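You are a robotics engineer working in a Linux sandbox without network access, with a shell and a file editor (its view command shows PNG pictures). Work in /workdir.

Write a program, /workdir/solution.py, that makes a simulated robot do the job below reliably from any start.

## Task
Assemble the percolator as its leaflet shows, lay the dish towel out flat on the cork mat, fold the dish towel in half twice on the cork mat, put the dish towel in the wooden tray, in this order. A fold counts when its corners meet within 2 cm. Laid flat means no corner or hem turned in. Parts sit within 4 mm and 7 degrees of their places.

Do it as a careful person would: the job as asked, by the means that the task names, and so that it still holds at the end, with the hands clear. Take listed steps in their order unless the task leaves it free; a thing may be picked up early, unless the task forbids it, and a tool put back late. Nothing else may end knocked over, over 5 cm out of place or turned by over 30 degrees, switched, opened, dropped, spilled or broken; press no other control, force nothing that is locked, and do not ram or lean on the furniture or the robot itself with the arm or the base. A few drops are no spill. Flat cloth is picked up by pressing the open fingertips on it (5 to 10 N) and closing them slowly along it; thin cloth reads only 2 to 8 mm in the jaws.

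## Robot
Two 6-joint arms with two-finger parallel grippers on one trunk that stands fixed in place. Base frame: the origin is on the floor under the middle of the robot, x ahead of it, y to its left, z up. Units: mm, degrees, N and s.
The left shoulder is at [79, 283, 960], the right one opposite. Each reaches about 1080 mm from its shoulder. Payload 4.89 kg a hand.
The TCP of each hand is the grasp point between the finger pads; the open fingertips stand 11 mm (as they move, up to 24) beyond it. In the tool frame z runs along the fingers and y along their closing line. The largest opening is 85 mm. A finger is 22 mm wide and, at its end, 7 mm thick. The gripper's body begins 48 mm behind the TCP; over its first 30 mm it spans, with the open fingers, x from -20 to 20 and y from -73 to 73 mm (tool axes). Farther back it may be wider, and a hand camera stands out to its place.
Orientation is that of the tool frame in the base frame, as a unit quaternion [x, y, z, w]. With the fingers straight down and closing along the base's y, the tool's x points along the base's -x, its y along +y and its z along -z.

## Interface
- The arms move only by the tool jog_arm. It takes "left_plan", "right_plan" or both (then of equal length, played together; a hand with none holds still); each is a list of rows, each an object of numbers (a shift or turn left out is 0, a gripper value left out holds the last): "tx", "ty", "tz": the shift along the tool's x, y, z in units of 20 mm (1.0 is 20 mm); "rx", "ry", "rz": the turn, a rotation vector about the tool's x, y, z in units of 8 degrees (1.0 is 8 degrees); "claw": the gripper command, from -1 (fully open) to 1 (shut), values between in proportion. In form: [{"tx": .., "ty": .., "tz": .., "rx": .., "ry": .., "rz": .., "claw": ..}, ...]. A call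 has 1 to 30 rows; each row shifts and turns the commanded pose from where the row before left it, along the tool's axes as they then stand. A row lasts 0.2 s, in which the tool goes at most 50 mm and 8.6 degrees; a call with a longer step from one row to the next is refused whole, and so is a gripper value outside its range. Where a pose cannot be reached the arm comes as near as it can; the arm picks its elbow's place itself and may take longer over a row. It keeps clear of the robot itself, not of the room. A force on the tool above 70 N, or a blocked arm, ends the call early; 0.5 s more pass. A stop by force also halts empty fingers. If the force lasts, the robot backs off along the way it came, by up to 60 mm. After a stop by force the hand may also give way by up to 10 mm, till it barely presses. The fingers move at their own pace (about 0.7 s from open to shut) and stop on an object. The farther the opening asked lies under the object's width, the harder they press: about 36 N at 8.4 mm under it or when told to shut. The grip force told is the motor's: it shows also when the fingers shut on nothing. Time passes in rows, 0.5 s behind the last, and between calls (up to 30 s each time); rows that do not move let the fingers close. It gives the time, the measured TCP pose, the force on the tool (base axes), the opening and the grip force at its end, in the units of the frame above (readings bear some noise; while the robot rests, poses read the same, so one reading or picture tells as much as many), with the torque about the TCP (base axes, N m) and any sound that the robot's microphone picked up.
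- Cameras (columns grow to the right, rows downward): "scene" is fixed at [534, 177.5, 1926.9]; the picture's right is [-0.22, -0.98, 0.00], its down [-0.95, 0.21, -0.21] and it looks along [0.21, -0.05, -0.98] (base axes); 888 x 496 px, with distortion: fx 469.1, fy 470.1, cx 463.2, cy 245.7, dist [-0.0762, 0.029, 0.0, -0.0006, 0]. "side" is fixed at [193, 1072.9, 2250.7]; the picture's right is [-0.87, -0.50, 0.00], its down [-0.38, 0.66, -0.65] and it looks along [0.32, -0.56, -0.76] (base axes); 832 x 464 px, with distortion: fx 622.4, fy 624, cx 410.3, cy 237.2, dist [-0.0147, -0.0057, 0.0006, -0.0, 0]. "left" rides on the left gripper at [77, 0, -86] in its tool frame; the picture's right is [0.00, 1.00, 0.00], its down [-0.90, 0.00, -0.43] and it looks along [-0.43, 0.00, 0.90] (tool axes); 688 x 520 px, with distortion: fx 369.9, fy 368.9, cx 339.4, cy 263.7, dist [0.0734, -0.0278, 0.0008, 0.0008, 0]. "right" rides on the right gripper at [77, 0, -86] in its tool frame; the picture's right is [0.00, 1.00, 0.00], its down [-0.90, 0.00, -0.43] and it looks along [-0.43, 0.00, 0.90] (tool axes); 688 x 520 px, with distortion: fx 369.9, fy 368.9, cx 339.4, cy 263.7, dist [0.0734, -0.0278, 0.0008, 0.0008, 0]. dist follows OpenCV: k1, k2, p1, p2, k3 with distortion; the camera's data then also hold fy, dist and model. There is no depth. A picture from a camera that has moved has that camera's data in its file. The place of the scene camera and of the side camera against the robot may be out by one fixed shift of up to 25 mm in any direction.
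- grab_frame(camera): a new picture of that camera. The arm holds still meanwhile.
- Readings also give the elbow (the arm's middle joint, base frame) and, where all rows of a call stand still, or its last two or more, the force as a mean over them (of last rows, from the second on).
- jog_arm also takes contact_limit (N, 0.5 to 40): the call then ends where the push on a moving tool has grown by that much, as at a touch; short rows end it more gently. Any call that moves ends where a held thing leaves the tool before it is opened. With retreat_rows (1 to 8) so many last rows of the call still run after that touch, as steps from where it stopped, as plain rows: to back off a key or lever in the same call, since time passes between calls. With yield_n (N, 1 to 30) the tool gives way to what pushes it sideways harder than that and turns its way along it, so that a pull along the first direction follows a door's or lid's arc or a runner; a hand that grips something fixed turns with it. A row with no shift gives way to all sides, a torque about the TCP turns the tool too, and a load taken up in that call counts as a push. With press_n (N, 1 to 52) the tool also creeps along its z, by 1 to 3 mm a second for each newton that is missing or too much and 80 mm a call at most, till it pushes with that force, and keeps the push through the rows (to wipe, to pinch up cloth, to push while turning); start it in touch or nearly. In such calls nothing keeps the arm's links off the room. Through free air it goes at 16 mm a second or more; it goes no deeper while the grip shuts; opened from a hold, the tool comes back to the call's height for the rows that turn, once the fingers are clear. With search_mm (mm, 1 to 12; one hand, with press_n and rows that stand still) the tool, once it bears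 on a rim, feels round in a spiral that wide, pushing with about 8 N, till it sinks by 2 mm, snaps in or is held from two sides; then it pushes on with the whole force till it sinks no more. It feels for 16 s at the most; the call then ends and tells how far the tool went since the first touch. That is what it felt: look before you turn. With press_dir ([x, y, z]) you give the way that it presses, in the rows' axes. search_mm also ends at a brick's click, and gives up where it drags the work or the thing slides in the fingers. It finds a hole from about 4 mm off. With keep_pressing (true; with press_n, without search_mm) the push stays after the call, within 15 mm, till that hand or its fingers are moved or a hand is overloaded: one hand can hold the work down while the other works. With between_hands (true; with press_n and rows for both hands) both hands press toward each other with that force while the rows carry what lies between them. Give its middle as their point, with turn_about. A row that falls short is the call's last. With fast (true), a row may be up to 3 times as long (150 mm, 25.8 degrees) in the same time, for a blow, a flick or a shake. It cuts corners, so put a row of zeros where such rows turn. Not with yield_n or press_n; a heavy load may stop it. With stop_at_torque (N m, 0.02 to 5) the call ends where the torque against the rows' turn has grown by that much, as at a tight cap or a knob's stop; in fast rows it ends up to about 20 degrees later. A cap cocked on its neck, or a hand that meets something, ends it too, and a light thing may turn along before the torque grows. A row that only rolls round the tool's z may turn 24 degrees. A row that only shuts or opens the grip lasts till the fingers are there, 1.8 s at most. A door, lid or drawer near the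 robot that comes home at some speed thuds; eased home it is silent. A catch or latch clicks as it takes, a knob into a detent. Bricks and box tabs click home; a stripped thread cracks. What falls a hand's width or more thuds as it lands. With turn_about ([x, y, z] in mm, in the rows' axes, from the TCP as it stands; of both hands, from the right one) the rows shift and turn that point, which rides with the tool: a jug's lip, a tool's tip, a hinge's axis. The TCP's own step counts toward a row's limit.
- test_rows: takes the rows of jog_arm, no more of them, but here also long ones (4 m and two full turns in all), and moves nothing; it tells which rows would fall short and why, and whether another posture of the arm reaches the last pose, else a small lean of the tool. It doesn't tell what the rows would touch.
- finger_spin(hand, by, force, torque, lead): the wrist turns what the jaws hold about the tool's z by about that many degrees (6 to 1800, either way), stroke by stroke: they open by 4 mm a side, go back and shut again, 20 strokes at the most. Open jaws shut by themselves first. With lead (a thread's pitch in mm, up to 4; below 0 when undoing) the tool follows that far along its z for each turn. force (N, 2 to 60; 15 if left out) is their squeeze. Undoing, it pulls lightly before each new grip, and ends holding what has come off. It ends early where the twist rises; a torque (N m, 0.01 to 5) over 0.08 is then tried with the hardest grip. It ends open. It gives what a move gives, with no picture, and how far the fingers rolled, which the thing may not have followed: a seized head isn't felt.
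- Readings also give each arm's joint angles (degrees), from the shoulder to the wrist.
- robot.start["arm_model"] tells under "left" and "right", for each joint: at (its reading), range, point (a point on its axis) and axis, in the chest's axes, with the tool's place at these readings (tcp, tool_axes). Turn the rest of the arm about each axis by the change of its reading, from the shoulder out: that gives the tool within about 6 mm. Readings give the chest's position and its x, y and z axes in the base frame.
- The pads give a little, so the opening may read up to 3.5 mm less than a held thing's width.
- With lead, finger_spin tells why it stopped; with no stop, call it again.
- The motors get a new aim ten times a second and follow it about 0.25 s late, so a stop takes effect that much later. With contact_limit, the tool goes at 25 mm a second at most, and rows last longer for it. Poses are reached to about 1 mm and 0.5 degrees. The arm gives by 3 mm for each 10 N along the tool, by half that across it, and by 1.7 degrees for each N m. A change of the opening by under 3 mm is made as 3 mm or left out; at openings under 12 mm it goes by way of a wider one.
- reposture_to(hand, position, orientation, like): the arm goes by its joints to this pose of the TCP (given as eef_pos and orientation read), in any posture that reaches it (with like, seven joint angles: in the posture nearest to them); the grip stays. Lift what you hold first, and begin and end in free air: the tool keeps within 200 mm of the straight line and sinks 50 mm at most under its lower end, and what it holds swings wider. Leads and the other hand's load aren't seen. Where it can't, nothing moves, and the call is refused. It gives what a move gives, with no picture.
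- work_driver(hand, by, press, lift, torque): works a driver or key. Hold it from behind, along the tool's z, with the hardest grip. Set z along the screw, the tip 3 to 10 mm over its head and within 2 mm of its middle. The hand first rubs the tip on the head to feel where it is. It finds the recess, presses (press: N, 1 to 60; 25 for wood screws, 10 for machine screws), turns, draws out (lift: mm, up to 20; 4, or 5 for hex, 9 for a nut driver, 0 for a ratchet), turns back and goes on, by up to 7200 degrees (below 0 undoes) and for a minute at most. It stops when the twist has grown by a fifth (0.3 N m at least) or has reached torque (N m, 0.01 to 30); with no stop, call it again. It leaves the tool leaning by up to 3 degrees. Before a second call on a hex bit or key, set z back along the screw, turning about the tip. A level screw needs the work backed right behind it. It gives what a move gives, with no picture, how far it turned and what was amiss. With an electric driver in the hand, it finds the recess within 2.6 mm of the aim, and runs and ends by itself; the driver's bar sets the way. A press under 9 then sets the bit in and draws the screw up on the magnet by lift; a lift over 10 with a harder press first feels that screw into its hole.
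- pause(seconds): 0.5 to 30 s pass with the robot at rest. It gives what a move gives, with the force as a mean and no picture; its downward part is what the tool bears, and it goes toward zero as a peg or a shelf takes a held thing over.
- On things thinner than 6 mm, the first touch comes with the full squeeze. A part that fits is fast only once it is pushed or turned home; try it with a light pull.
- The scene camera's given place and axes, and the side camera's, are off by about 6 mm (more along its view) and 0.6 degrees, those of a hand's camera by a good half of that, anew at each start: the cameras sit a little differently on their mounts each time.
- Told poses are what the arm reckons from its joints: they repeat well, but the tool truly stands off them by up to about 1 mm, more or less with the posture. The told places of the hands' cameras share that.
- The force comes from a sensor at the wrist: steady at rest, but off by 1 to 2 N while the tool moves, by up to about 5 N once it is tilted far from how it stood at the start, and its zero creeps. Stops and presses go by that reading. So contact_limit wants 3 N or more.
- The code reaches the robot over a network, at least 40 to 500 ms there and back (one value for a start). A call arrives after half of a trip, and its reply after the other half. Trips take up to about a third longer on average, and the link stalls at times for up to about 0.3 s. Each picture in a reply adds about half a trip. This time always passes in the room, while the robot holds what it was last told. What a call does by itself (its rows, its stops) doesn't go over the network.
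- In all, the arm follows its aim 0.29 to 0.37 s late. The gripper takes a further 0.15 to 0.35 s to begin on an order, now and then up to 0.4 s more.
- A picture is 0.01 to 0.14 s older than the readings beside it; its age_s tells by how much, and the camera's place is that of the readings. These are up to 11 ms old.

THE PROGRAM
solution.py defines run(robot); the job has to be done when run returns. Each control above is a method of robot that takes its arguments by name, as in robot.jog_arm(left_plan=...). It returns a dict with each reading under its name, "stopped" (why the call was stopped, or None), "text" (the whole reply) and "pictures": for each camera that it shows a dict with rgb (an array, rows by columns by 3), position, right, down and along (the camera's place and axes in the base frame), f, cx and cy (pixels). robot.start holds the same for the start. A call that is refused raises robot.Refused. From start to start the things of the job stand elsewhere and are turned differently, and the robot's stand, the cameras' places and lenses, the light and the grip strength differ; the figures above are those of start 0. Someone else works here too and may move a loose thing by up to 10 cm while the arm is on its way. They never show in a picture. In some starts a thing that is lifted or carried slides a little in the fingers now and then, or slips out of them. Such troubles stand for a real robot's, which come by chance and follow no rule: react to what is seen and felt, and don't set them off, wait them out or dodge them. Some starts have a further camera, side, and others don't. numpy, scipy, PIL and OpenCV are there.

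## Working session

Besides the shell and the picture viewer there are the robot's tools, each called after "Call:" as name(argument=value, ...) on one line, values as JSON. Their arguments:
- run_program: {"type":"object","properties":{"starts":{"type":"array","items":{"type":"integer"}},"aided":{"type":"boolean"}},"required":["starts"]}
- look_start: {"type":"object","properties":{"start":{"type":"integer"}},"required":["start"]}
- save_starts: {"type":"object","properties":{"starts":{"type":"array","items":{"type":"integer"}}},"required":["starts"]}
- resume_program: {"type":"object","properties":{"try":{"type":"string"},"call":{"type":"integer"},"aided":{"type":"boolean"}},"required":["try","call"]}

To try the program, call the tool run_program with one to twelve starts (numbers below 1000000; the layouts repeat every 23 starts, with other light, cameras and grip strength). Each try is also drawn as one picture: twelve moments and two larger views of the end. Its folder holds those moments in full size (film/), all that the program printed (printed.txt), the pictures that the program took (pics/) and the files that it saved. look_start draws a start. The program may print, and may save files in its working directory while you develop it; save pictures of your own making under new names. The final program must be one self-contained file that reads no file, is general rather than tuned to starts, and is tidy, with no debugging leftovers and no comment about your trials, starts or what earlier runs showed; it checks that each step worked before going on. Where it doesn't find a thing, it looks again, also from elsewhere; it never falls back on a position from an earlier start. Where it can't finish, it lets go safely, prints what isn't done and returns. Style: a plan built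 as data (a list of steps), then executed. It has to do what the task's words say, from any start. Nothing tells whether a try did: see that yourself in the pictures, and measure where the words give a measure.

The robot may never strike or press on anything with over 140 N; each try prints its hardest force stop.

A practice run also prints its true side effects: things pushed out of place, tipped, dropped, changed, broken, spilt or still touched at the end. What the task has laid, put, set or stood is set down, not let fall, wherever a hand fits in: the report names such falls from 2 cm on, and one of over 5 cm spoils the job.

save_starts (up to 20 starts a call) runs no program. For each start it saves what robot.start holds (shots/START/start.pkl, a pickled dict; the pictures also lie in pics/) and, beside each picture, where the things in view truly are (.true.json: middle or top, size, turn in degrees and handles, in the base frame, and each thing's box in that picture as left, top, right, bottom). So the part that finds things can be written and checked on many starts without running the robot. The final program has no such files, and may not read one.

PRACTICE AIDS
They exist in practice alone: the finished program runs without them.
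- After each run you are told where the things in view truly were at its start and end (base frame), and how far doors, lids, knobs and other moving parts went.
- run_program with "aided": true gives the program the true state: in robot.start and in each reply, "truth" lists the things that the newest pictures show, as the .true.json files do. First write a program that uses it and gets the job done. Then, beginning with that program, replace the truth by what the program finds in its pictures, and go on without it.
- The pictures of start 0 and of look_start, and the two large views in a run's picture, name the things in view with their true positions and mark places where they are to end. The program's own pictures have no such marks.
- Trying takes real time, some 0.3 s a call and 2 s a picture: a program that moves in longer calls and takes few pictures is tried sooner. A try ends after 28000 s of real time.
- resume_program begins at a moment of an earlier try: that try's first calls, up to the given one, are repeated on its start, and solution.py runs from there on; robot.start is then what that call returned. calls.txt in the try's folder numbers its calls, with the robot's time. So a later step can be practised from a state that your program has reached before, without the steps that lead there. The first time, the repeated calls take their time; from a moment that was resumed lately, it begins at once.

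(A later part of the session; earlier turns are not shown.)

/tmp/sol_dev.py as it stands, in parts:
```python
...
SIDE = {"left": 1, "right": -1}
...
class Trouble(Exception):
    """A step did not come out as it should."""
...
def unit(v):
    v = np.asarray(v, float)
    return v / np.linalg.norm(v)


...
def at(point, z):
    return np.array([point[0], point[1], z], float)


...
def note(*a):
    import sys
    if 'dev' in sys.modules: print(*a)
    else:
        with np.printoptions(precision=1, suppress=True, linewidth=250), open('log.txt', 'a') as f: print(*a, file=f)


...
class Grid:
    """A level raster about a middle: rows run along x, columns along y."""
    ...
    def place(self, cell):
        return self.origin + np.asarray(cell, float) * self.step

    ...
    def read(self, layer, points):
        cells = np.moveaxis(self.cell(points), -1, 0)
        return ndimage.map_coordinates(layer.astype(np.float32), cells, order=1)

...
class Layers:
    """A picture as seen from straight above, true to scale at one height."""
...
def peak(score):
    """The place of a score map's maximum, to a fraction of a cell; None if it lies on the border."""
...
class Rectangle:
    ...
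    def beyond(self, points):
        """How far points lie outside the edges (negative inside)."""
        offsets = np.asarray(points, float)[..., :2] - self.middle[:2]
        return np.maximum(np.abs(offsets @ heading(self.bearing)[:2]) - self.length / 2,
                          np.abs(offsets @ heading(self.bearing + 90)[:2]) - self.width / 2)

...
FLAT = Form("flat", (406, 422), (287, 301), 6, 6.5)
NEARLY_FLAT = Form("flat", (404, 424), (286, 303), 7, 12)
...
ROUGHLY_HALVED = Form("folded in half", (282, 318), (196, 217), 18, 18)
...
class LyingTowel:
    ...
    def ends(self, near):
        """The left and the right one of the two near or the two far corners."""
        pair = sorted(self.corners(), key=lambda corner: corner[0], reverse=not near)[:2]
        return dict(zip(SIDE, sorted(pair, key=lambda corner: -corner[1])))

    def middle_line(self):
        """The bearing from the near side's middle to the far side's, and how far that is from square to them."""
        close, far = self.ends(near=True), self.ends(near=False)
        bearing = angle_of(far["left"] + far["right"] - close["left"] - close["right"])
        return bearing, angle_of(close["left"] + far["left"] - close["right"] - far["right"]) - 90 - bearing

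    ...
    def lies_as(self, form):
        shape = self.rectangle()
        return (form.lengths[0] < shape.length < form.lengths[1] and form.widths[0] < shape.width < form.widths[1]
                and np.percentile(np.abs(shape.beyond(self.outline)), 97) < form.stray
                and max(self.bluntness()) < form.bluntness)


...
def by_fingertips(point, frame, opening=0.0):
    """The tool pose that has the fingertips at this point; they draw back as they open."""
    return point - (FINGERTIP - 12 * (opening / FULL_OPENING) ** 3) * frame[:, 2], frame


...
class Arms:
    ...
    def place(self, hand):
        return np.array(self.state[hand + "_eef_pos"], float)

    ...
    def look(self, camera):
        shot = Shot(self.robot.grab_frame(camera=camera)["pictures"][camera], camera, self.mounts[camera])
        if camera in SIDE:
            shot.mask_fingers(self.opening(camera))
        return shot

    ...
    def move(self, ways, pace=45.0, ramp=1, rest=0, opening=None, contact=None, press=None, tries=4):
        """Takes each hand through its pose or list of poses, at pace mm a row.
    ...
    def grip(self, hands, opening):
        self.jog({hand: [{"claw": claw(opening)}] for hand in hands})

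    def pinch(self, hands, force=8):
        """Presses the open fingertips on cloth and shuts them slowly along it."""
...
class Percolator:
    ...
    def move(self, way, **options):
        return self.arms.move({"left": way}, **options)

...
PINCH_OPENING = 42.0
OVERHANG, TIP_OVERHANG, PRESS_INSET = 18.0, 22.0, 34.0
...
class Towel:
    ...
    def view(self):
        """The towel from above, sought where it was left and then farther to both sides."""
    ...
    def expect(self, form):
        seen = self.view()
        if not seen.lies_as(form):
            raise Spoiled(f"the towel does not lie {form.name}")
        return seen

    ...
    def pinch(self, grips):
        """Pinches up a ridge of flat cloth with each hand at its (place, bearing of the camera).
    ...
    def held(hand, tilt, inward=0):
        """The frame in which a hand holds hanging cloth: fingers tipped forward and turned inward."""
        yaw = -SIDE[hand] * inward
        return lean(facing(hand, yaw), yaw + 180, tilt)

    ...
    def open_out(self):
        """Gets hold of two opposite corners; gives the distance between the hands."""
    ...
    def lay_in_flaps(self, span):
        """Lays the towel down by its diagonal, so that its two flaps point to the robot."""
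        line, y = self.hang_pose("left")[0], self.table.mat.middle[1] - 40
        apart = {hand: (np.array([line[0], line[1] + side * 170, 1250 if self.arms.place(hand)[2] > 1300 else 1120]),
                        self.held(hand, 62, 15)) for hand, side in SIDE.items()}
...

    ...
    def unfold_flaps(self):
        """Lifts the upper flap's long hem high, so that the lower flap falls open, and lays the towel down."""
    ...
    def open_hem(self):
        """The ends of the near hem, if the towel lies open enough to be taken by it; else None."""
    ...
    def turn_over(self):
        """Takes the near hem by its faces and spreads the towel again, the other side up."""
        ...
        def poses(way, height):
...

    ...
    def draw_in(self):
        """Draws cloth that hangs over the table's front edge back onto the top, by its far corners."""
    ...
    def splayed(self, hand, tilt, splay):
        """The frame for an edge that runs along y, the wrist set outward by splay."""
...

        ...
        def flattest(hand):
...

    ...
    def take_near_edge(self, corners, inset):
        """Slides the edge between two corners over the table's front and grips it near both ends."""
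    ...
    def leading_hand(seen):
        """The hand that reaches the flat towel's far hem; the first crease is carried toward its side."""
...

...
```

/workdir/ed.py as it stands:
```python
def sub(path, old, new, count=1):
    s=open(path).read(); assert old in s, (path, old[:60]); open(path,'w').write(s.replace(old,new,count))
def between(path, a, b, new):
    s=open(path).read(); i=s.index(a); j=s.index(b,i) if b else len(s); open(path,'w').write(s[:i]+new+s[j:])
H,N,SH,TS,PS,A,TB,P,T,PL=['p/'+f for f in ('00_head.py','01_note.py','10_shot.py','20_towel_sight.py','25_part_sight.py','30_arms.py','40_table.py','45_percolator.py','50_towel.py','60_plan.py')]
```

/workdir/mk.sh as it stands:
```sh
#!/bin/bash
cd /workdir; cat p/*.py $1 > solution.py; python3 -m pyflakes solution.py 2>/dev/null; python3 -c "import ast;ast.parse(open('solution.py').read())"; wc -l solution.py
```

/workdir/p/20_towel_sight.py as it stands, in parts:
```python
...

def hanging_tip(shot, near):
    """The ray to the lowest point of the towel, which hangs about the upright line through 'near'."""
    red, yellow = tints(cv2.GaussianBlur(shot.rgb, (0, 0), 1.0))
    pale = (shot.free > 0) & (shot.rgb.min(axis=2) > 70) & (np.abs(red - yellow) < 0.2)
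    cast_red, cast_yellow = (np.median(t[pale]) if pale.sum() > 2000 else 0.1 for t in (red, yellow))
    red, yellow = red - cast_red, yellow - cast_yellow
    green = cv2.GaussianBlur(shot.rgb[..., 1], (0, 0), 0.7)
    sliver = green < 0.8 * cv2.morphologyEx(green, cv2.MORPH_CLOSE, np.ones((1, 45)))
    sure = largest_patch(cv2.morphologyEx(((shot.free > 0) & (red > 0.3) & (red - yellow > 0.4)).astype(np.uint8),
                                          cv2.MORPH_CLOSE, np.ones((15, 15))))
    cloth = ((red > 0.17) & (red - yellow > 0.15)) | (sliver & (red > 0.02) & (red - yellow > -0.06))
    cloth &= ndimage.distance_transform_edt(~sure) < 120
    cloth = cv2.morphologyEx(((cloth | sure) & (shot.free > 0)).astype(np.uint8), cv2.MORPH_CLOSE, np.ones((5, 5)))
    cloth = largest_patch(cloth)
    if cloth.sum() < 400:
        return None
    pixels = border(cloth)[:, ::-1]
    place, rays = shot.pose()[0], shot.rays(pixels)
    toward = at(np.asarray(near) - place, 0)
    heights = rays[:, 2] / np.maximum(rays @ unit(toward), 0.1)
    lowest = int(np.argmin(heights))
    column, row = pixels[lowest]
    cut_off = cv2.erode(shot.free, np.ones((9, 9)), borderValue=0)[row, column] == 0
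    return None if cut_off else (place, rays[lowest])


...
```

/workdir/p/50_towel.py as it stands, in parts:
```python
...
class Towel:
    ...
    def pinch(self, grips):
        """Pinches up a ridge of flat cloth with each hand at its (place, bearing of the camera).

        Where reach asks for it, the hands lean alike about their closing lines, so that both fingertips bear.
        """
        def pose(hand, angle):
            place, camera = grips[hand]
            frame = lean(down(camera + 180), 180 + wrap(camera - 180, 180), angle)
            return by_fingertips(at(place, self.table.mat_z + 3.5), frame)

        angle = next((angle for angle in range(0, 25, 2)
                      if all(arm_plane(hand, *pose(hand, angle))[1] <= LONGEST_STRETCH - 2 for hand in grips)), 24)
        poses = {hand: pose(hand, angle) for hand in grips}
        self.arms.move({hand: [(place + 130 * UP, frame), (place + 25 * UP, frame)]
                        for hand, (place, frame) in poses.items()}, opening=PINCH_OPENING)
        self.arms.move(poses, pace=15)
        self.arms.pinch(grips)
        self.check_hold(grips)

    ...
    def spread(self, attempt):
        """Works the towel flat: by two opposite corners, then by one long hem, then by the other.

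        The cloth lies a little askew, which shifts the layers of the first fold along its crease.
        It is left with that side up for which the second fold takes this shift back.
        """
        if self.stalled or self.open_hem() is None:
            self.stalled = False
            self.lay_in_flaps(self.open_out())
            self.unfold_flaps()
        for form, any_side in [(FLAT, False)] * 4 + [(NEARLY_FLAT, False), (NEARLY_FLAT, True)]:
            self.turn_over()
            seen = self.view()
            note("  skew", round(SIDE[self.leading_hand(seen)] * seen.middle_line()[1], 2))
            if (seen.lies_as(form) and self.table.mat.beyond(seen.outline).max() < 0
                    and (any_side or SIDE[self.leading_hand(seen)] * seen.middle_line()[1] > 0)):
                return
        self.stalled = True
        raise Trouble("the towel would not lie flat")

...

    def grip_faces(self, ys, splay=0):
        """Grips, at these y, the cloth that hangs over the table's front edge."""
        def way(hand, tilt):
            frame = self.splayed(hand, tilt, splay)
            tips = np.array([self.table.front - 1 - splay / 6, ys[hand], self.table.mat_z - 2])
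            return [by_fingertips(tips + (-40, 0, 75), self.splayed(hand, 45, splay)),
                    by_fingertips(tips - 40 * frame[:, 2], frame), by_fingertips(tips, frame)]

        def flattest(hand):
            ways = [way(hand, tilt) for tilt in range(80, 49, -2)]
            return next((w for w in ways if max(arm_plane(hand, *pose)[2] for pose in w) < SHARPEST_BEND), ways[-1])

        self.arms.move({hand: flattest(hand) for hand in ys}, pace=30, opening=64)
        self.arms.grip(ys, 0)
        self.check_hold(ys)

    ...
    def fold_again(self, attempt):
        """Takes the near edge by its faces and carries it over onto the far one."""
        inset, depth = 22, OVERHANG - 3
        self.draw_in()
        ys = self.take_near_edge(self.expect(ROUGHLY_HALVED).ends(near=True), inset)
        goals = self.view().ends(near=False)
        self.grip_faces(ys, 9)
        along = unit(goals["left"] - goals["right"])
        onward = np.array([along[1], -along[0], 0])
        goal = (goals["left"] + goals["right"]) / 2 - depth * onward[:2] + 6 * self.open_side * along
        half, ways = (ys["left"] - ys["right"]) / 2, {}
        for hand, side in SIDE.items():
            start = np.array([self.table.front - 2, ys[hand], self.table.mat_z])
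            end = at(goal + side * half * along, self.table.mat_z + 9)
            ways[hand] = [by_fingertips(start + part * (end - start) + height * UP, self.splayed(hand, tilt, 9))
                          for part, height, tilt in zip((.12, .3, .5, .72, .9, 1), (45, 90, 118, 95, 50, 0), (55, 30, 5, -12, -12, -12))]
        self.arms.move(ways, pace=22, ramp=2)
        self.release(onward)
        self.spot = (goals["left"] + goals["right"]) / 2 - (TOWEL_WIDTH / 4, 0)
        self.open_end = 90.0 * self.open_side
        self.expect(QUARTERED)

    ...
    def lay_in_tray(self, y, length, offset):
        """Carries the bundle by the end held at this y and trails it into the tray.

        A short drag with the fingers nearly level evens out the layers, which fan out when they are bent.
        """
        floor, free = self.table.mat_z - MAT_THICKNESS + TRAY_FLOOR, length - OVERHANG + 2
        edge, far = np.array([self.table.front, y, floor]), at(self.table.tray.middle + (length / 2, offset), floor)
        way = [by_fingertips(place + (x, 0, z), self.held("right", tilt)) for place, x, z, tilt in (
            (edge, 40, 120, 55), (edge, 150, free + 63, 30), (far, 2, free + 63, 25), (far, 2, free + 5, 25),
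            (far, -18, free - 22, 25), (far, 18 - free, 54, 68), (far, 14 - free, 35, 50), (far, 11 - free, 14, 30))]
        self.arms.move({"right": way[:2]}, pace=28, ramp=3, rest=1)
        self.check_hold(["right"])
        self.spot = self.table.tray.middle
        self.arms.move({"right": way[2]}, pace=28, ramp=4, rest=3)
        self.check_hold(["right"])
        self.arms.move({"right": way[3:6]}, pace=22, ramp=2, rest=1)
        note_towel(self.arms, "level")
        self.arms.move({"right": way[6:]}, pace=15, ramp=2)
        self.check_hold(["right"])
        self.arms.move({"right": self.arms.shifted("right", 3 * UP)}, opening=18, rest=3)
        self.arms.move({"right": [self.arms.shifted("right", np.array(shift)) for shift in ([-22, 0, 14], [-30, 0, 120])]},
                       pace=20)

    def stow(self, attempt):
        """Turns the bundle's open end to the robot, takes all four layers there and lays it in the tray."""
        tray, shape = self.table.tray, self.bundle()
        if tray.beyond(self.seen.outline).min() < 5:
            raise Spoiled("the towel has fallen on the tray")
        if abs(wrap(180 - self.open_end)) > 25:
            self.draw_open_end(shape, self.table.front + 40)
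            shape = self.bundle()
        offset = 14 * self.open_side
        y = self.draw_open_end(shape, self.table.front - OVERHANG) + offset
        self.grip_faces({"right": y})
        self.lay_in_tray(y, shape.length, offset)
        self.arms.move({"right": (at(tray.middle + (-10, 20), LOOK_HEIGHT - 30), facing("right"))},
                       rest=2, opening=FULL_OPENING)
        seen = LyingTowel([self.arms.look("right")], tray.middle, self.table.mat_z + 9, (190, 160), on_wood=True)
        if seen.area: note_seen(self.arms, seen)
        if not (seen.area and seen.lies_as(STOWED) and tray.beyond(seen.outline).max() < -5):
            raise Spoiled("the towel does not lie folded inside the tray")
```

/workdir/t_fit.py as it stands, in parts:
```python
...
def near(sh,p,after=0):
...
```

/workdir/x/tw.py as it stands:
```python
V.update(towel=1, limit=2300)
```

View /workdir/v/m.png

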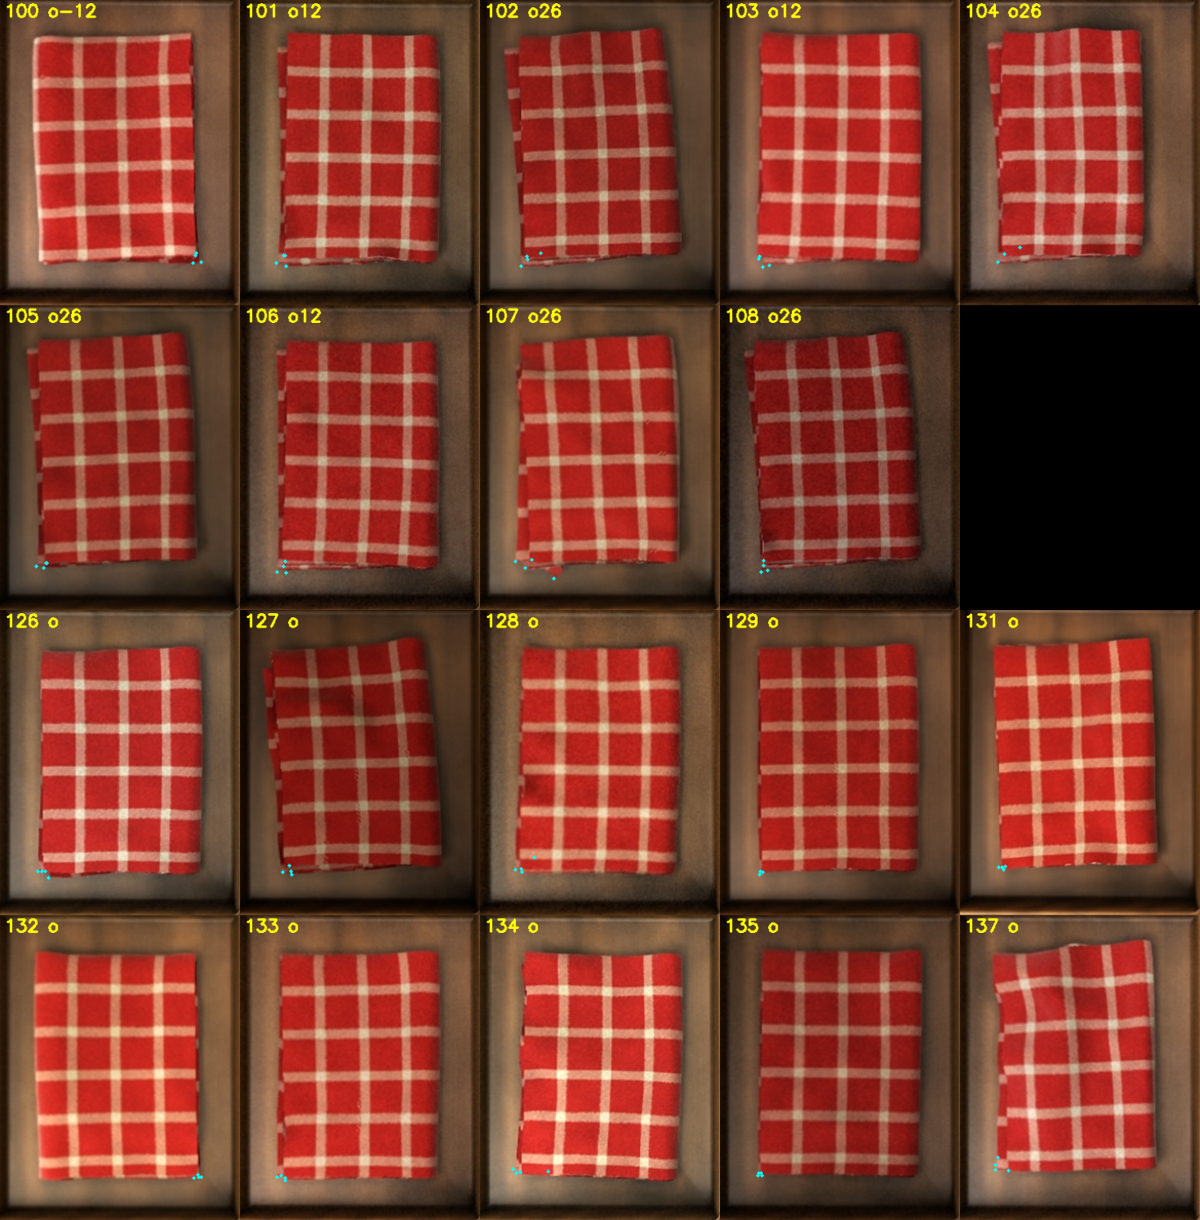

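```bash
cd /workdir && python3 - <<'E'
import glob,re,ast,numpy as np
for run in ('037','038','039','040','041'):
  for d in sorted(glob.glob(f'runs/{run}_start*')):
    txt=open(d+'/log.txt').read()
    for m in re.finditer(r'STEP fold the dish towel in half \d\n(.*?)(?=STEP|END|$)',txt,re.S):
        blk=m[1]; P=re.findall(r'\. pinch r\d+ t\d+ (.*?)l\[(.*?)\] w(\S+) r\[(.*?)\] w(\S+)',blk)
        T=[(t,np.array(ast.literal_eval(c),float)) for t,c in re.findall(r'TOWEL (\w+) (\[\[.*?\]\])',blk)]
        H=[np.array(ast.literal_eval(c),float) for c in re.findall(r'TOWEL view (\[\[.*?\]\])',txt[:m.start()])]
        if len(T)<4: continue
        F=H[-1]; s=1 if F[:,1].mean()>0 else -1
        o=sorted(range(4),key=lambda k:(F[k,0]>F[:,0].mean(), s*F[k,1]>s*F[:,1].mean()))
        p=P[-1]; L,R=(np.array(ast.literal_eval(p[k])) for k in (1,3)); near,far,wn,wf=(L,R,p[2],p[4]) if s<0 else (R,L,p[4],p[2])
        mv=(T[0][1]-F)[o,1]*s; E=T[-1][1]
        print(run,d[14:],len(P),'w',wn,wf,'z',near[2],far[2],'dy',int(s*(near[1]-F[o[:2],1].mean())),int(s*(far[1]-F[o[2:],1].mean())),'dx',int(near[0]-F[o[:2],0].mean()),'moved',mv.astype(int),'F1',((E[o[1]]-E[o[0]])*[1,s,1])[:2].astype(int),((E[o[3]]-E[o[2]])*[1,s,1])[:2].astype(int))
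E
```

```text
037 16 3 w 3.1 4.0 z 770 770 dy 3 0 dx 18 moved [ 16 -18  15 -13] F1 [9 4] [5 3]
037 3 3 w 3.9 3.9 z 770 770 dy -3 3 dx 20 moved [ 17 -17  17 -17] F1 [-9  1] [-6  4]
038 100 3 w 2.3 2.3 z 769 769 dy -1 1 dx 19 moved [ 18 -17  20 -19] F1 [-16   3] [-7  0]
038 101 3 w 2.0 3.6 z 769 769 dy 1 0 dx 18 moved [ 18 -18   7 -14] F1 [-8  1] [-8  2]
038 101 3 w 2.8 2.0 z 769 769 dy 2 0 dx 20 moved [ 18 -16  15 -15] F1 [-1  4] [-1  2]
038 102 3 w 2.4 2.8 z 770 769 dy -1 1 dx 22 moved [ 18 -17  14 -15] F1 [-8  3] [-19  16]
038 103 3 w 2.9 2.9 z 770 770 dy -1 0 dx 22 moved [ 18 -17  14 -16] F1 [-6  1] [-4  2]
038 104 3 w 2.4 2.7 z 770 770 dy -2 0 dx 19 moved [ 17 -16  13 -16] F1 [-6 -1] [-20  17]
038 105 3 w 3.0 4.4 z 770 770 dy 0 -1 dx 19 moved [ 18 -17   8 -16] F1 [-8  1] [-6  1]
038 106 3 w 2.9 2.9 z 769 769 dy -1 1 dx 22 moved [ 19 -18  15 -14] F1 [-10   5] [-6  2]
038 107 3 w 2.7 2.7 z 769 769 dy 3 -2 dx 20 moved [ 19 -17  15 -14] F1 [10  3] [6 2]
038 108 3 w 2.9 2.9 z 770 769 dy 0 0 dx 21 moved [ 17 -18  13 -15] F1 [-9  5] [-7  4]
039 110 3 w 5.3 2.3 z 770 770 dy 0 2 dx 24 moved [ 19 -19  17 -15] F1 [-27  35] [-28  11]
039 111 3 w 2.9 2.5 z 770 770 dy -5 -1 dx 18 moved [ 17 -18  14 -18] F1 [-12  -6] [-4  1]
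039 112 3 w 3.2 2.5 z 770 770 dy 0 -1 dx 21 moved [ 17 -17  14 -15] F1 [-5  2] [-6  1]
039 113 3 w 2.7 3.3 z 769 769 dy -1 4 dx 22 moved [ 18 -16  16 -15] F1 [-12   4] [-10   1]
039 114 3 w 3.6 3.2 z 769 769 dy 1 1 dx 21 moved [ 19 -16  14 -17] F1 [-8  7] [-9  2]
039 115 3 w 3.1 3.1 z 770 769 dy 0 -1 dx 20 moved [ 19 -20   8 -16] F1 [-15  19] [-15   4]
039 116 3 w 3.2 2.4 z 769 770 dy 0 1 dx 19 moved [ 18 -17  16 -15] F1 [-9  3] [-2  2]
039 118 3 w 2.5 1.9 z 771 770 dy -1 -2 dx 18 moved [ 18 -16  14 -18] F1 [ 7 -2] [7 3]
039 119 3 w 2.8 3.9 z 770 769 dy 1 -2 dx 21 moved [ 18 -18  17 -15] F1 [7 3] [4 1]
039 120 3 w 2.8 3.7 z 770 768 dy 0 0 dx 22 moved [ 17 -17  15 -16] F1 [-3  3] [-2  1]
039 121 3 w 4.0 4.8 z 770 770 dy 0 -1 dx 18 moved [ 19 -16   6 -16] F1 [-8  3] [-10  -2]
040 109 3 w 2.4 5.2 z 770 770 dy 2 -1 dx 22 moved [ 20 -17  15 -17] F1 [ 5 10] [6 4]
040 110 3 w 2.3 4.0 z 770 770 dy 5 -3 dx 23 moved [ 21 -16  16 -17] F1 [7 4] [6 3]
040 111 3 w 2.2 4.0 z 770 769 dy 3 -3 dx 23 moved [ 20 -18  15 -17] F1 [8 5] [6 5]
040 117 3 w 2.0 4.3 z 769 771 dy 4 0 dx 21 moved [ 17 -17  16 -17] F1 [4 5] [7 1]
040 120 3 w 3.9 3.2 z 770 768 dy -1 2 dx 22 moved [ 19 -18  13 -15] F1 [-7  4] [-8  2]
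040 121 3 w 4.0 3.1 z 770 770 dy 3 -2 dx 23 moved [ 18 -15  15 -17] F1 [7 2] [8 3]
040 122 3 w 4.0 4.0 z 770 770 dy -2 0 dx 20 moved [ 20 -17   9 -16] F1 [-4  4] [-7  2]
040 123 3 w 4.9 3.6 z 770 769 dy -2 2 dx 21 moved [ 18 -17  17 -17] F1 [-5 -1] [-4  2]
040 124 3 w 3.2 4.0 z 770 769 dy 1 -3 dx 22 moved [ 17 -17  16 -17] F1 [9 1] [6 2]
040 125 3 w 3.6 3.6 z 770 769 dy -2 3 dx 21 moved [ 17 -17  17 -17] F1 [-14   3] [-8 13]
041 126 3 w 2.2 3.3 z 770 769 dy 0 2 dx 21 moved [ 19 -17  16 -18] F1 [-5  2] [-7  1]
041 127 3 w 3.5 3.5 z 770 769 dy -2 -3 dx 21 moved [ 18 -17  12 -17] F1 [-10   3] [-5 -4]
041 128 3 w 2.0 2.5 z 770 770 dy 1 5 dx 22 moved [ 20 -18  16 -17] F1 [-4  2] [-16  13]
041 129 3 w 2.4 2.4 z 769 769 dy 0 -1 dx 22 moved [ 18 -17  14 -17] F1 [-3  1] [-3  3]
041 130 3 w 2.2 2.2 z 769 770 dy 0 0 dx 23 moved [ 20 -19  14 -17] F1 [-21  25] [-22   1]
041 131 3 w 2.8 2.8 z 769 769 dy -1 0 dx 21 moved [ 18 -16  15 -16] F1 [-6 -2] [-6  3]
041 132 3 w 4.4 3.9 z 770 770 dy 0 -1 dx 23 moved [ 18 -16  15 -17] F1 [-7  3] [-6  0]
041 133 3 w 2.8 2.8 z 769 769 dy 0 -2 dx 23 moved [ 19 -17  15 -18] F1 [-2  1] [-2  4]
041 134 3 w 2.9 2.5 z 769 769 dy 3 2 dx 23 moved [ 18 -17  16 -17] F1 [-3  2] [-6  2]
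041 135 3 w 2.0 2.4 z 769 770 dy 0 1 dx 22 moved [ 18 -17  16 -16] F1 [-6  2] [-3  2]
041 136 3 w 4.4 2.4 z 769 770 dy 0 6 dx 24 moved [ 19 -21  15 -17] F1 [-14   9] [-27  12]
041 137 3 w 3.6 4.0 z 770 770 dy 3 0 dx 21 moved [ 17 -17  17 -16] F1 [6 3] [3 2]
```

```bash
cd /workdir && python3 - <<'E'
from ed import *
between(T,'''        The cloth lies a little askew''','''        self.stalled = True
        raise Trouble("the towel would not lie flat")''','''        The cloth lies a little askew, which shifts the layers of the first fold along its crease. The side
        up for which the second fold takes this shift back (1) is liked best; on the other (-1) a curled corner
        does least harm.
        """
        if self.stalled or self.open_hem() is None:
            self.stalled = False
            self.lay_in_flaps(self.open_out())
            self.unfold_flaps()
        for form, side_up in ((FLAT, 1), (FLAT, 1), (FLAT, 0), (FLAT, 0), (NEARLY_FLAT, -1), (NEARLY_FLAT, 0)):
            self.turn_over()
            seen = self.view()
            skew = SIDE[self.leading_hand(seen)] * seen.middle_line()[1]
            note("  skew", round(skew, 2))
            if seen.lies_as(form) and self.table.mat.beyond(seen.outline).max() < 0 and side_up * skew >= 0:
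                return
''')
between(T,'''    def grip_faces(self, ys, splay=0):''','''        def flattest(hand):''','''    def above_edge(self, hand, y, splay):
        """The pose from which a hand goes down before the table's front edge."""
        return by_fingertips(np.array([self.table.front - 41, y, self.table.mat_z + 73]), self.splayed(hand, 45, splay))

    def grip_faces(self, ys, splay=0):
        """Grips, at these y, the cloth that hangs over the table's front edge."""
        def way(hand, tilt):
            frame = self.splayed(hand, tilt, splay)
            tips = np.array([self.table.front - 1 - splay / 6, ys[hand], self.table.mat_z - 2])
            return [self.above_edge(hand, ys[hand], splay),
                    by_fingertips(tips - 40 * frame[:, 2], frame), by_fingertips(tips, frame)]

''')
between(T,'''        inset, depth = 22, OVERHANG - 3''','''        along = unit(goals''','''        inset, depth, splay = 22, OVERHANG - 3, 9
        self.draw_in()
        ys = self.take_near_edge(self.expect(ROUGHLY_HALVED).ends(near=True), inset)
        goals = self.view().ends(near=False)
        self.arms.move({hand: self.above_edge(hand, ys[hand], splay) for hand in SIDE}, pace=30, rest=1)
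        before = self.arms.look("scene")
        self.grip_faces(ys, splay)
        after = self.arms.look("scene")
        for hand, side in SIDE.items():
            goals[hand] += drift(before, after, at(goals[hand] - (55, 40 * side), self.table.mat_z))
''')
sub(T,'self.splayed(hand, tilt, 9))','self.splayed(hand, tilt, splay))')
sub(T,'6 * self.open_side * along','5 * self.open_side * along')
sub(TS,'''def hanging_tip(''','''def drift(before, after, place):
    """How far the cloth about a place has moved between two pictures of a fixed camera."""
    grid, reach = Grid(place, 64, 56, 1.0), 18
    first, second = (Layers(shot, grid, place[2]).red for shot in (before, after))
    score = cv2.matchTemplate(second, first[reach:-reach, reach:-reach], cv2.TM_CCOEFF_NORMED)
    found = peak(score)
    note("  drift", found is not None and found - reach, round(score.max(), 2))
    return np.zeros(2) if found is None or score.max() < 0.7 else (found - reach) * grid.step


def hanging_tip(''')
# near pinch narrower
sub(T,'''        self.arms.move(poses, pace=15)
        self.arms.pinch(grips)''','''        self.arms.grip([min(grips, key=lambda hand: poses[hand][0][0])], PINCH_OPENING - 4)
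        self.arms.move(poses, pace=15)
        self.arms.pinch(grips)''')
# stow
sub(T,'offset = 14 * self.open_side','offset = 30 * self.open_side')
between(T,'''        way = [by_fingertips(place + (x, 0, z), self.held("right", tilt))''','''        self.arms.move({"right": way[:2]}''','''        swung = far - (0, 0.5 * offset, 0)
        way = [by_fingertips(place + (x, 0, z), self.held("right", tilt)) for place, x, z, tilt in (
            (edge, 40, 120, 55), (edge, 150, free + 63, 30), (swung, 2, free + 63, 25), (swung, 2, free + 5, 25),
            (swung, -18, free - 22, 25), (far, 18 - free, 54, 68), (far, 14 - free, 35, 50), (far, 11 - free, 14, 30))]
''')
E
./mk.sh x/tw.py 2>/dev/null; cat mock3.py | head -40
```

```text
1690 solution.py
from mock import *
S.note=lambda *a:None; S.note_seen=lambda *a:None
Real=S.LyingTowel
def synth(poly,mid,half=(290,400)):
    t=Real.__new__(Real); t.grid=g=S.Grid(mid,*half,1.0); m=np.zeros(g.shape,np.uint8)
    cv2.fillPoly(m,[g.cell(np.array(poly,float))[:,::-1].round().astype(np.int32)],1); t.mask=m>0; t.area=float(m.sum())
    t.outline=g.place(S.border(t.mask)); t.middle=g.xy[t.mask].mean(axis=0); t.depth=S.ndimage.distance_transform_edt(t.mask); t.whole=True; t.weave=np.zeros(g.shape); return t
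rect=lambda m,*a:S.Rectangle(np.array(m,float),*a).corners()
for my in (-110,-10,90):
  for flap in (1,-1):
    r=Fake(); A=S.Arms(r); A.look=lambda h:None; T=S.Table(A); T.mat=S.Rectangle(np.array([810.,my]),0,400,560); T.mat_z=744; T.front=588; T.tray=S.Rectangle(np.array([790.,my-423]),0,285,225); W=S.Towel(A,T)
    def low(hand):
        g=S.at(A.place(S.OTHER[hand]),1020)
        for i,d in ((35,400),(55,300),(15,300)): A.move({hand:W.level_view(hand,g,i,d)},opening=85)
        return g
    W.lowest_corner=low; y0=my-40; side=1 if my-45>0 else -1
    flaps=[(850,y0+253),(850,y0-253),(850-239,y0+flap*85)]
    Q=[lambda:rect((800,my),30,250,120),lambda:flaps,lambda:rect(W.middle-(50,0),88,412,293),lambda:rect(W.middle,88,412,293),lambda:rect(W.middle,90,412,293),
       lambda:rect(W.spot,0,296,208),lambda:rect((570+148,W.spot[1]),0,296,208),lambda:rect(W.spot,90,208,150),lambda:rect(W.spot,5,208,150),lambda:rect(T.tray.middle,0,208,150)]
    A.look=lambda h:h; S.upper_flap=lambda *a:'left' if flap==1 else 'right'; S.LyingTowel=lambda shots,mid,z,half=(290,400),on_wood=0:synth(Q.pop(0)(),mid,half)
    print(my,flap)
    for f in (W.spread,W.fold_once,W.fold_again,W.stow):
        f(0)
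        if f==W.spread or flap==1: r.report(f.__name__)
    A.move({'left':W.hang_pose('left'),'right':W.level_view('right',S.at(W.middle,1050),35,300)}); r.w['left']=3.; W.let_go(); r.report('lower'); assert not Q
```

```bash
cd /workdir && echo "V.update(towel=1, limit=2300)" > x/tw.py && ./mk.sh x/tw.py 2>/dev/null; sed -i 's/A.look=lambda h:h; S.upper_flap/A.look=lambda h:h; S.drift=lambda *a:np.zeros(2); S.upper_flap/; s/lambda:rect(W.middle,90,412,293),$/lambda:rect(W.middle,90,412,293)+np.array([[0,1],[0,1],[0,-1],[0,-1]])*0,/' mock3.py; timeout 500 python3 mock3.py 2>&1 | cut -c1-170 | tail -32
```

```text
1690 solution.py
-110 1
spread t110 {'lroll': 98.06, 'lstretch': 801.89, 'lbend': 256.88, 'l-sing': -0.66, 'rroll': 115.85, 'rstretch': 803.63, 'rbend': 266.6, 'r-sing': -0.55, '-gap': -256.0}
fold_once t137 {'lroll': 73.18, 'lstretch': 802.46, 'lbend': 115.68, 'l-sing': -0.89, 'rroll': 81.55, 'rstretch': 802.94, 'rbend': 117.31, 'r-sing': -0.82, '-gap': -241.0
fold_again t160 {'lroll': 83.64, 'lstretch': 803.3, 'lbend': 262.49, 'l-sing': -0.89, 'rroll': 83.31, 'rstretch': 803.39, 'rbend': 265.57, 'r-sing': -0.98, '-gap': -164.0
stow t210 {'lroll': 89.84, 'lstretch': 742.43, 'lbend': 103.88, 'l-sing': -1.0, '-gap': -201.0, 'rroll': 112.16, 'rstretch': 755.3, 'rbend': 243.88, 'r-sing': -0.62}
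lower t214 {'lroll': 89.88, 'lstretch': 800.8, 'lbend': 125.12, 'l-sing': -0.99, 'rroll': 104.12, 'rstretch': 675.73, 'rbend': 188.91, 'r-sing': -0.71, '-gap': -474.0}
-110 -1
spread t110 {'lroll': 98.06, 'lstretch': 803.87, 'lbend': 256.88, 'l-sing': -0.67, 'rroll': 115.85, 'rstretch': 803.64, 'rbend': 266.6, 'r-sing': -0.55, '-gap': -256.0}
lower t214 {'lroll': 89.88, 'lstretch': 803.3, 'lbend': 262.49, 'l-sing': -0.89, 'rroll': 112.16, 'rstretch': 803.39, 'rbend': 265.57, 'r-sing': -0.62, '-gap': -164.0}
-10 1
spread t110 {'lroll': 99.84, 'lstretch': 803.63, 'lbend': 266.52, 'l-sing': -0.62, 'rroll': 112.52, 'rstretch': 803.23, 'rbend': 267.11, 'r-sing': -0.6, '-gap': -256.0}
fold_once t136 {'lroll': 73.18, 'lstretch': 802.46, 'lbend': 127.3, 'l-sing': -0.89, 'rroll': 81.55, 'rstretch': 802.94, 'rbend': 117.31, 'r-sing': -0.82, '-gap': -241.0}
fold_again t159 {'lroll': 83.64, 'lstretch': 803.3, 'lbend': 262.49, 'l-sing': -0.89, 'rroll': 83.31, 'rstretch': 803.39, 'rbend': 265.57, 'r-sing': -0.98, '-gap': -164.0
stow t209 {'lroll': 100.47, 'lstretch': 742.07, 'lbend': 104.19, 'l-sing': -1.0, '-gap': -256.0, 'rroll': 111.71, 'rstretch': 755.3, 'rbend': 246.87, 'r-sing': -0.62}
lower t213 {'lroll': 100.06, 'lstretch': 803.51, 'lbend': 118.11, 'l-sing': -0.99, 'rroll': 95.97, 'rstretch': 670.71, 'rbend': 196.26, 'r-sing': -0.85, '-gap': -444.0}
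-10 -1
spread t110 {'lroll': 99.84, 'lstretch': 803.59, 'lbend': 266.52, 'l-sing': -0.62, 'rroll': 112.52, 'rstretch': 802.42, 'rbend': 267.95, 'r-sing': -0.6, '-gap': -256.0}
lower t213 {'lroll': 100.47, 'lstretch': 803.51, 'lbend': 262.49, 'l-sing': -0.89, 'rroll': 111.71, 'rstretch': 803.39, 'rbend': 265.57, 'r-sing': -0.62, '-gap': -164.0}
90 1
spread t109 {'lroll': 115.0, 'lstretch': 803.84, 'lbend': 267.95, 'l-sing': -0.56, 'rroll': 98.49, 'rstretch': 803.94, 'rbend': 266.56, 'r-sing': -0.66, '-gap': -256.0}
fold_once t135 {'lroll': 81.55, 'lstretch': 802.98, 'lbend': 117.31, 'l-sing': -0.82, 'rroll': 73.18, 'rstretch': 802.46, 'rbend': 128.04, 'r-sing': -0.89, '-gap': -241.0
fold_again t158 {'lroll': 83.31, 'lstretch': 803.39, 'lbend': 265.57, 'l-sing': -0.98, 'rroll': 83.64, 'rstretch': 803.3, 'rbend': 262.49, 'r-sing': -0.89, '-gap': -164.0
stow t203 {'lroll': 110.88, 'lstretch': 745.92, 'lbend': 104.14, 'l-sing': -1.0, '-gap': -256.0, 'rroll': 97.87, 'rstretch': 764.39, 'rbend': 265.61, 'r-sing': -0.88}
lower t208 {'lroll': 110.33, 'lstretch': 785.17, 'lbend': 120.01, 'l-sing': -0.97, 'rroll': 87.94, 'rstretch': 680.14, 'rbend': 198.27, 'r-sing': -0.93, '-gap': -419.0}
90 -1
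spread t109 {'lroll': 115.0, 'lstretch': 803.81, 'lbend': 267.08, 'l-sing': -0.56, 'rroll': 98.49, 'rstretch': 803.94, 'rbend': 266.56, 'r-sing': -0.66, '-gap': -256.0}
lower t208 {'lroll': 110.88, 'lstretch': 803.39, 'lbend': 265.57, 'l-sing': -0.82, 'rroll': 97.87, 'rstretch': 803.3, 'rbend': 265.61, 'r-sing': -0.88, '-gap': -164.0}
```

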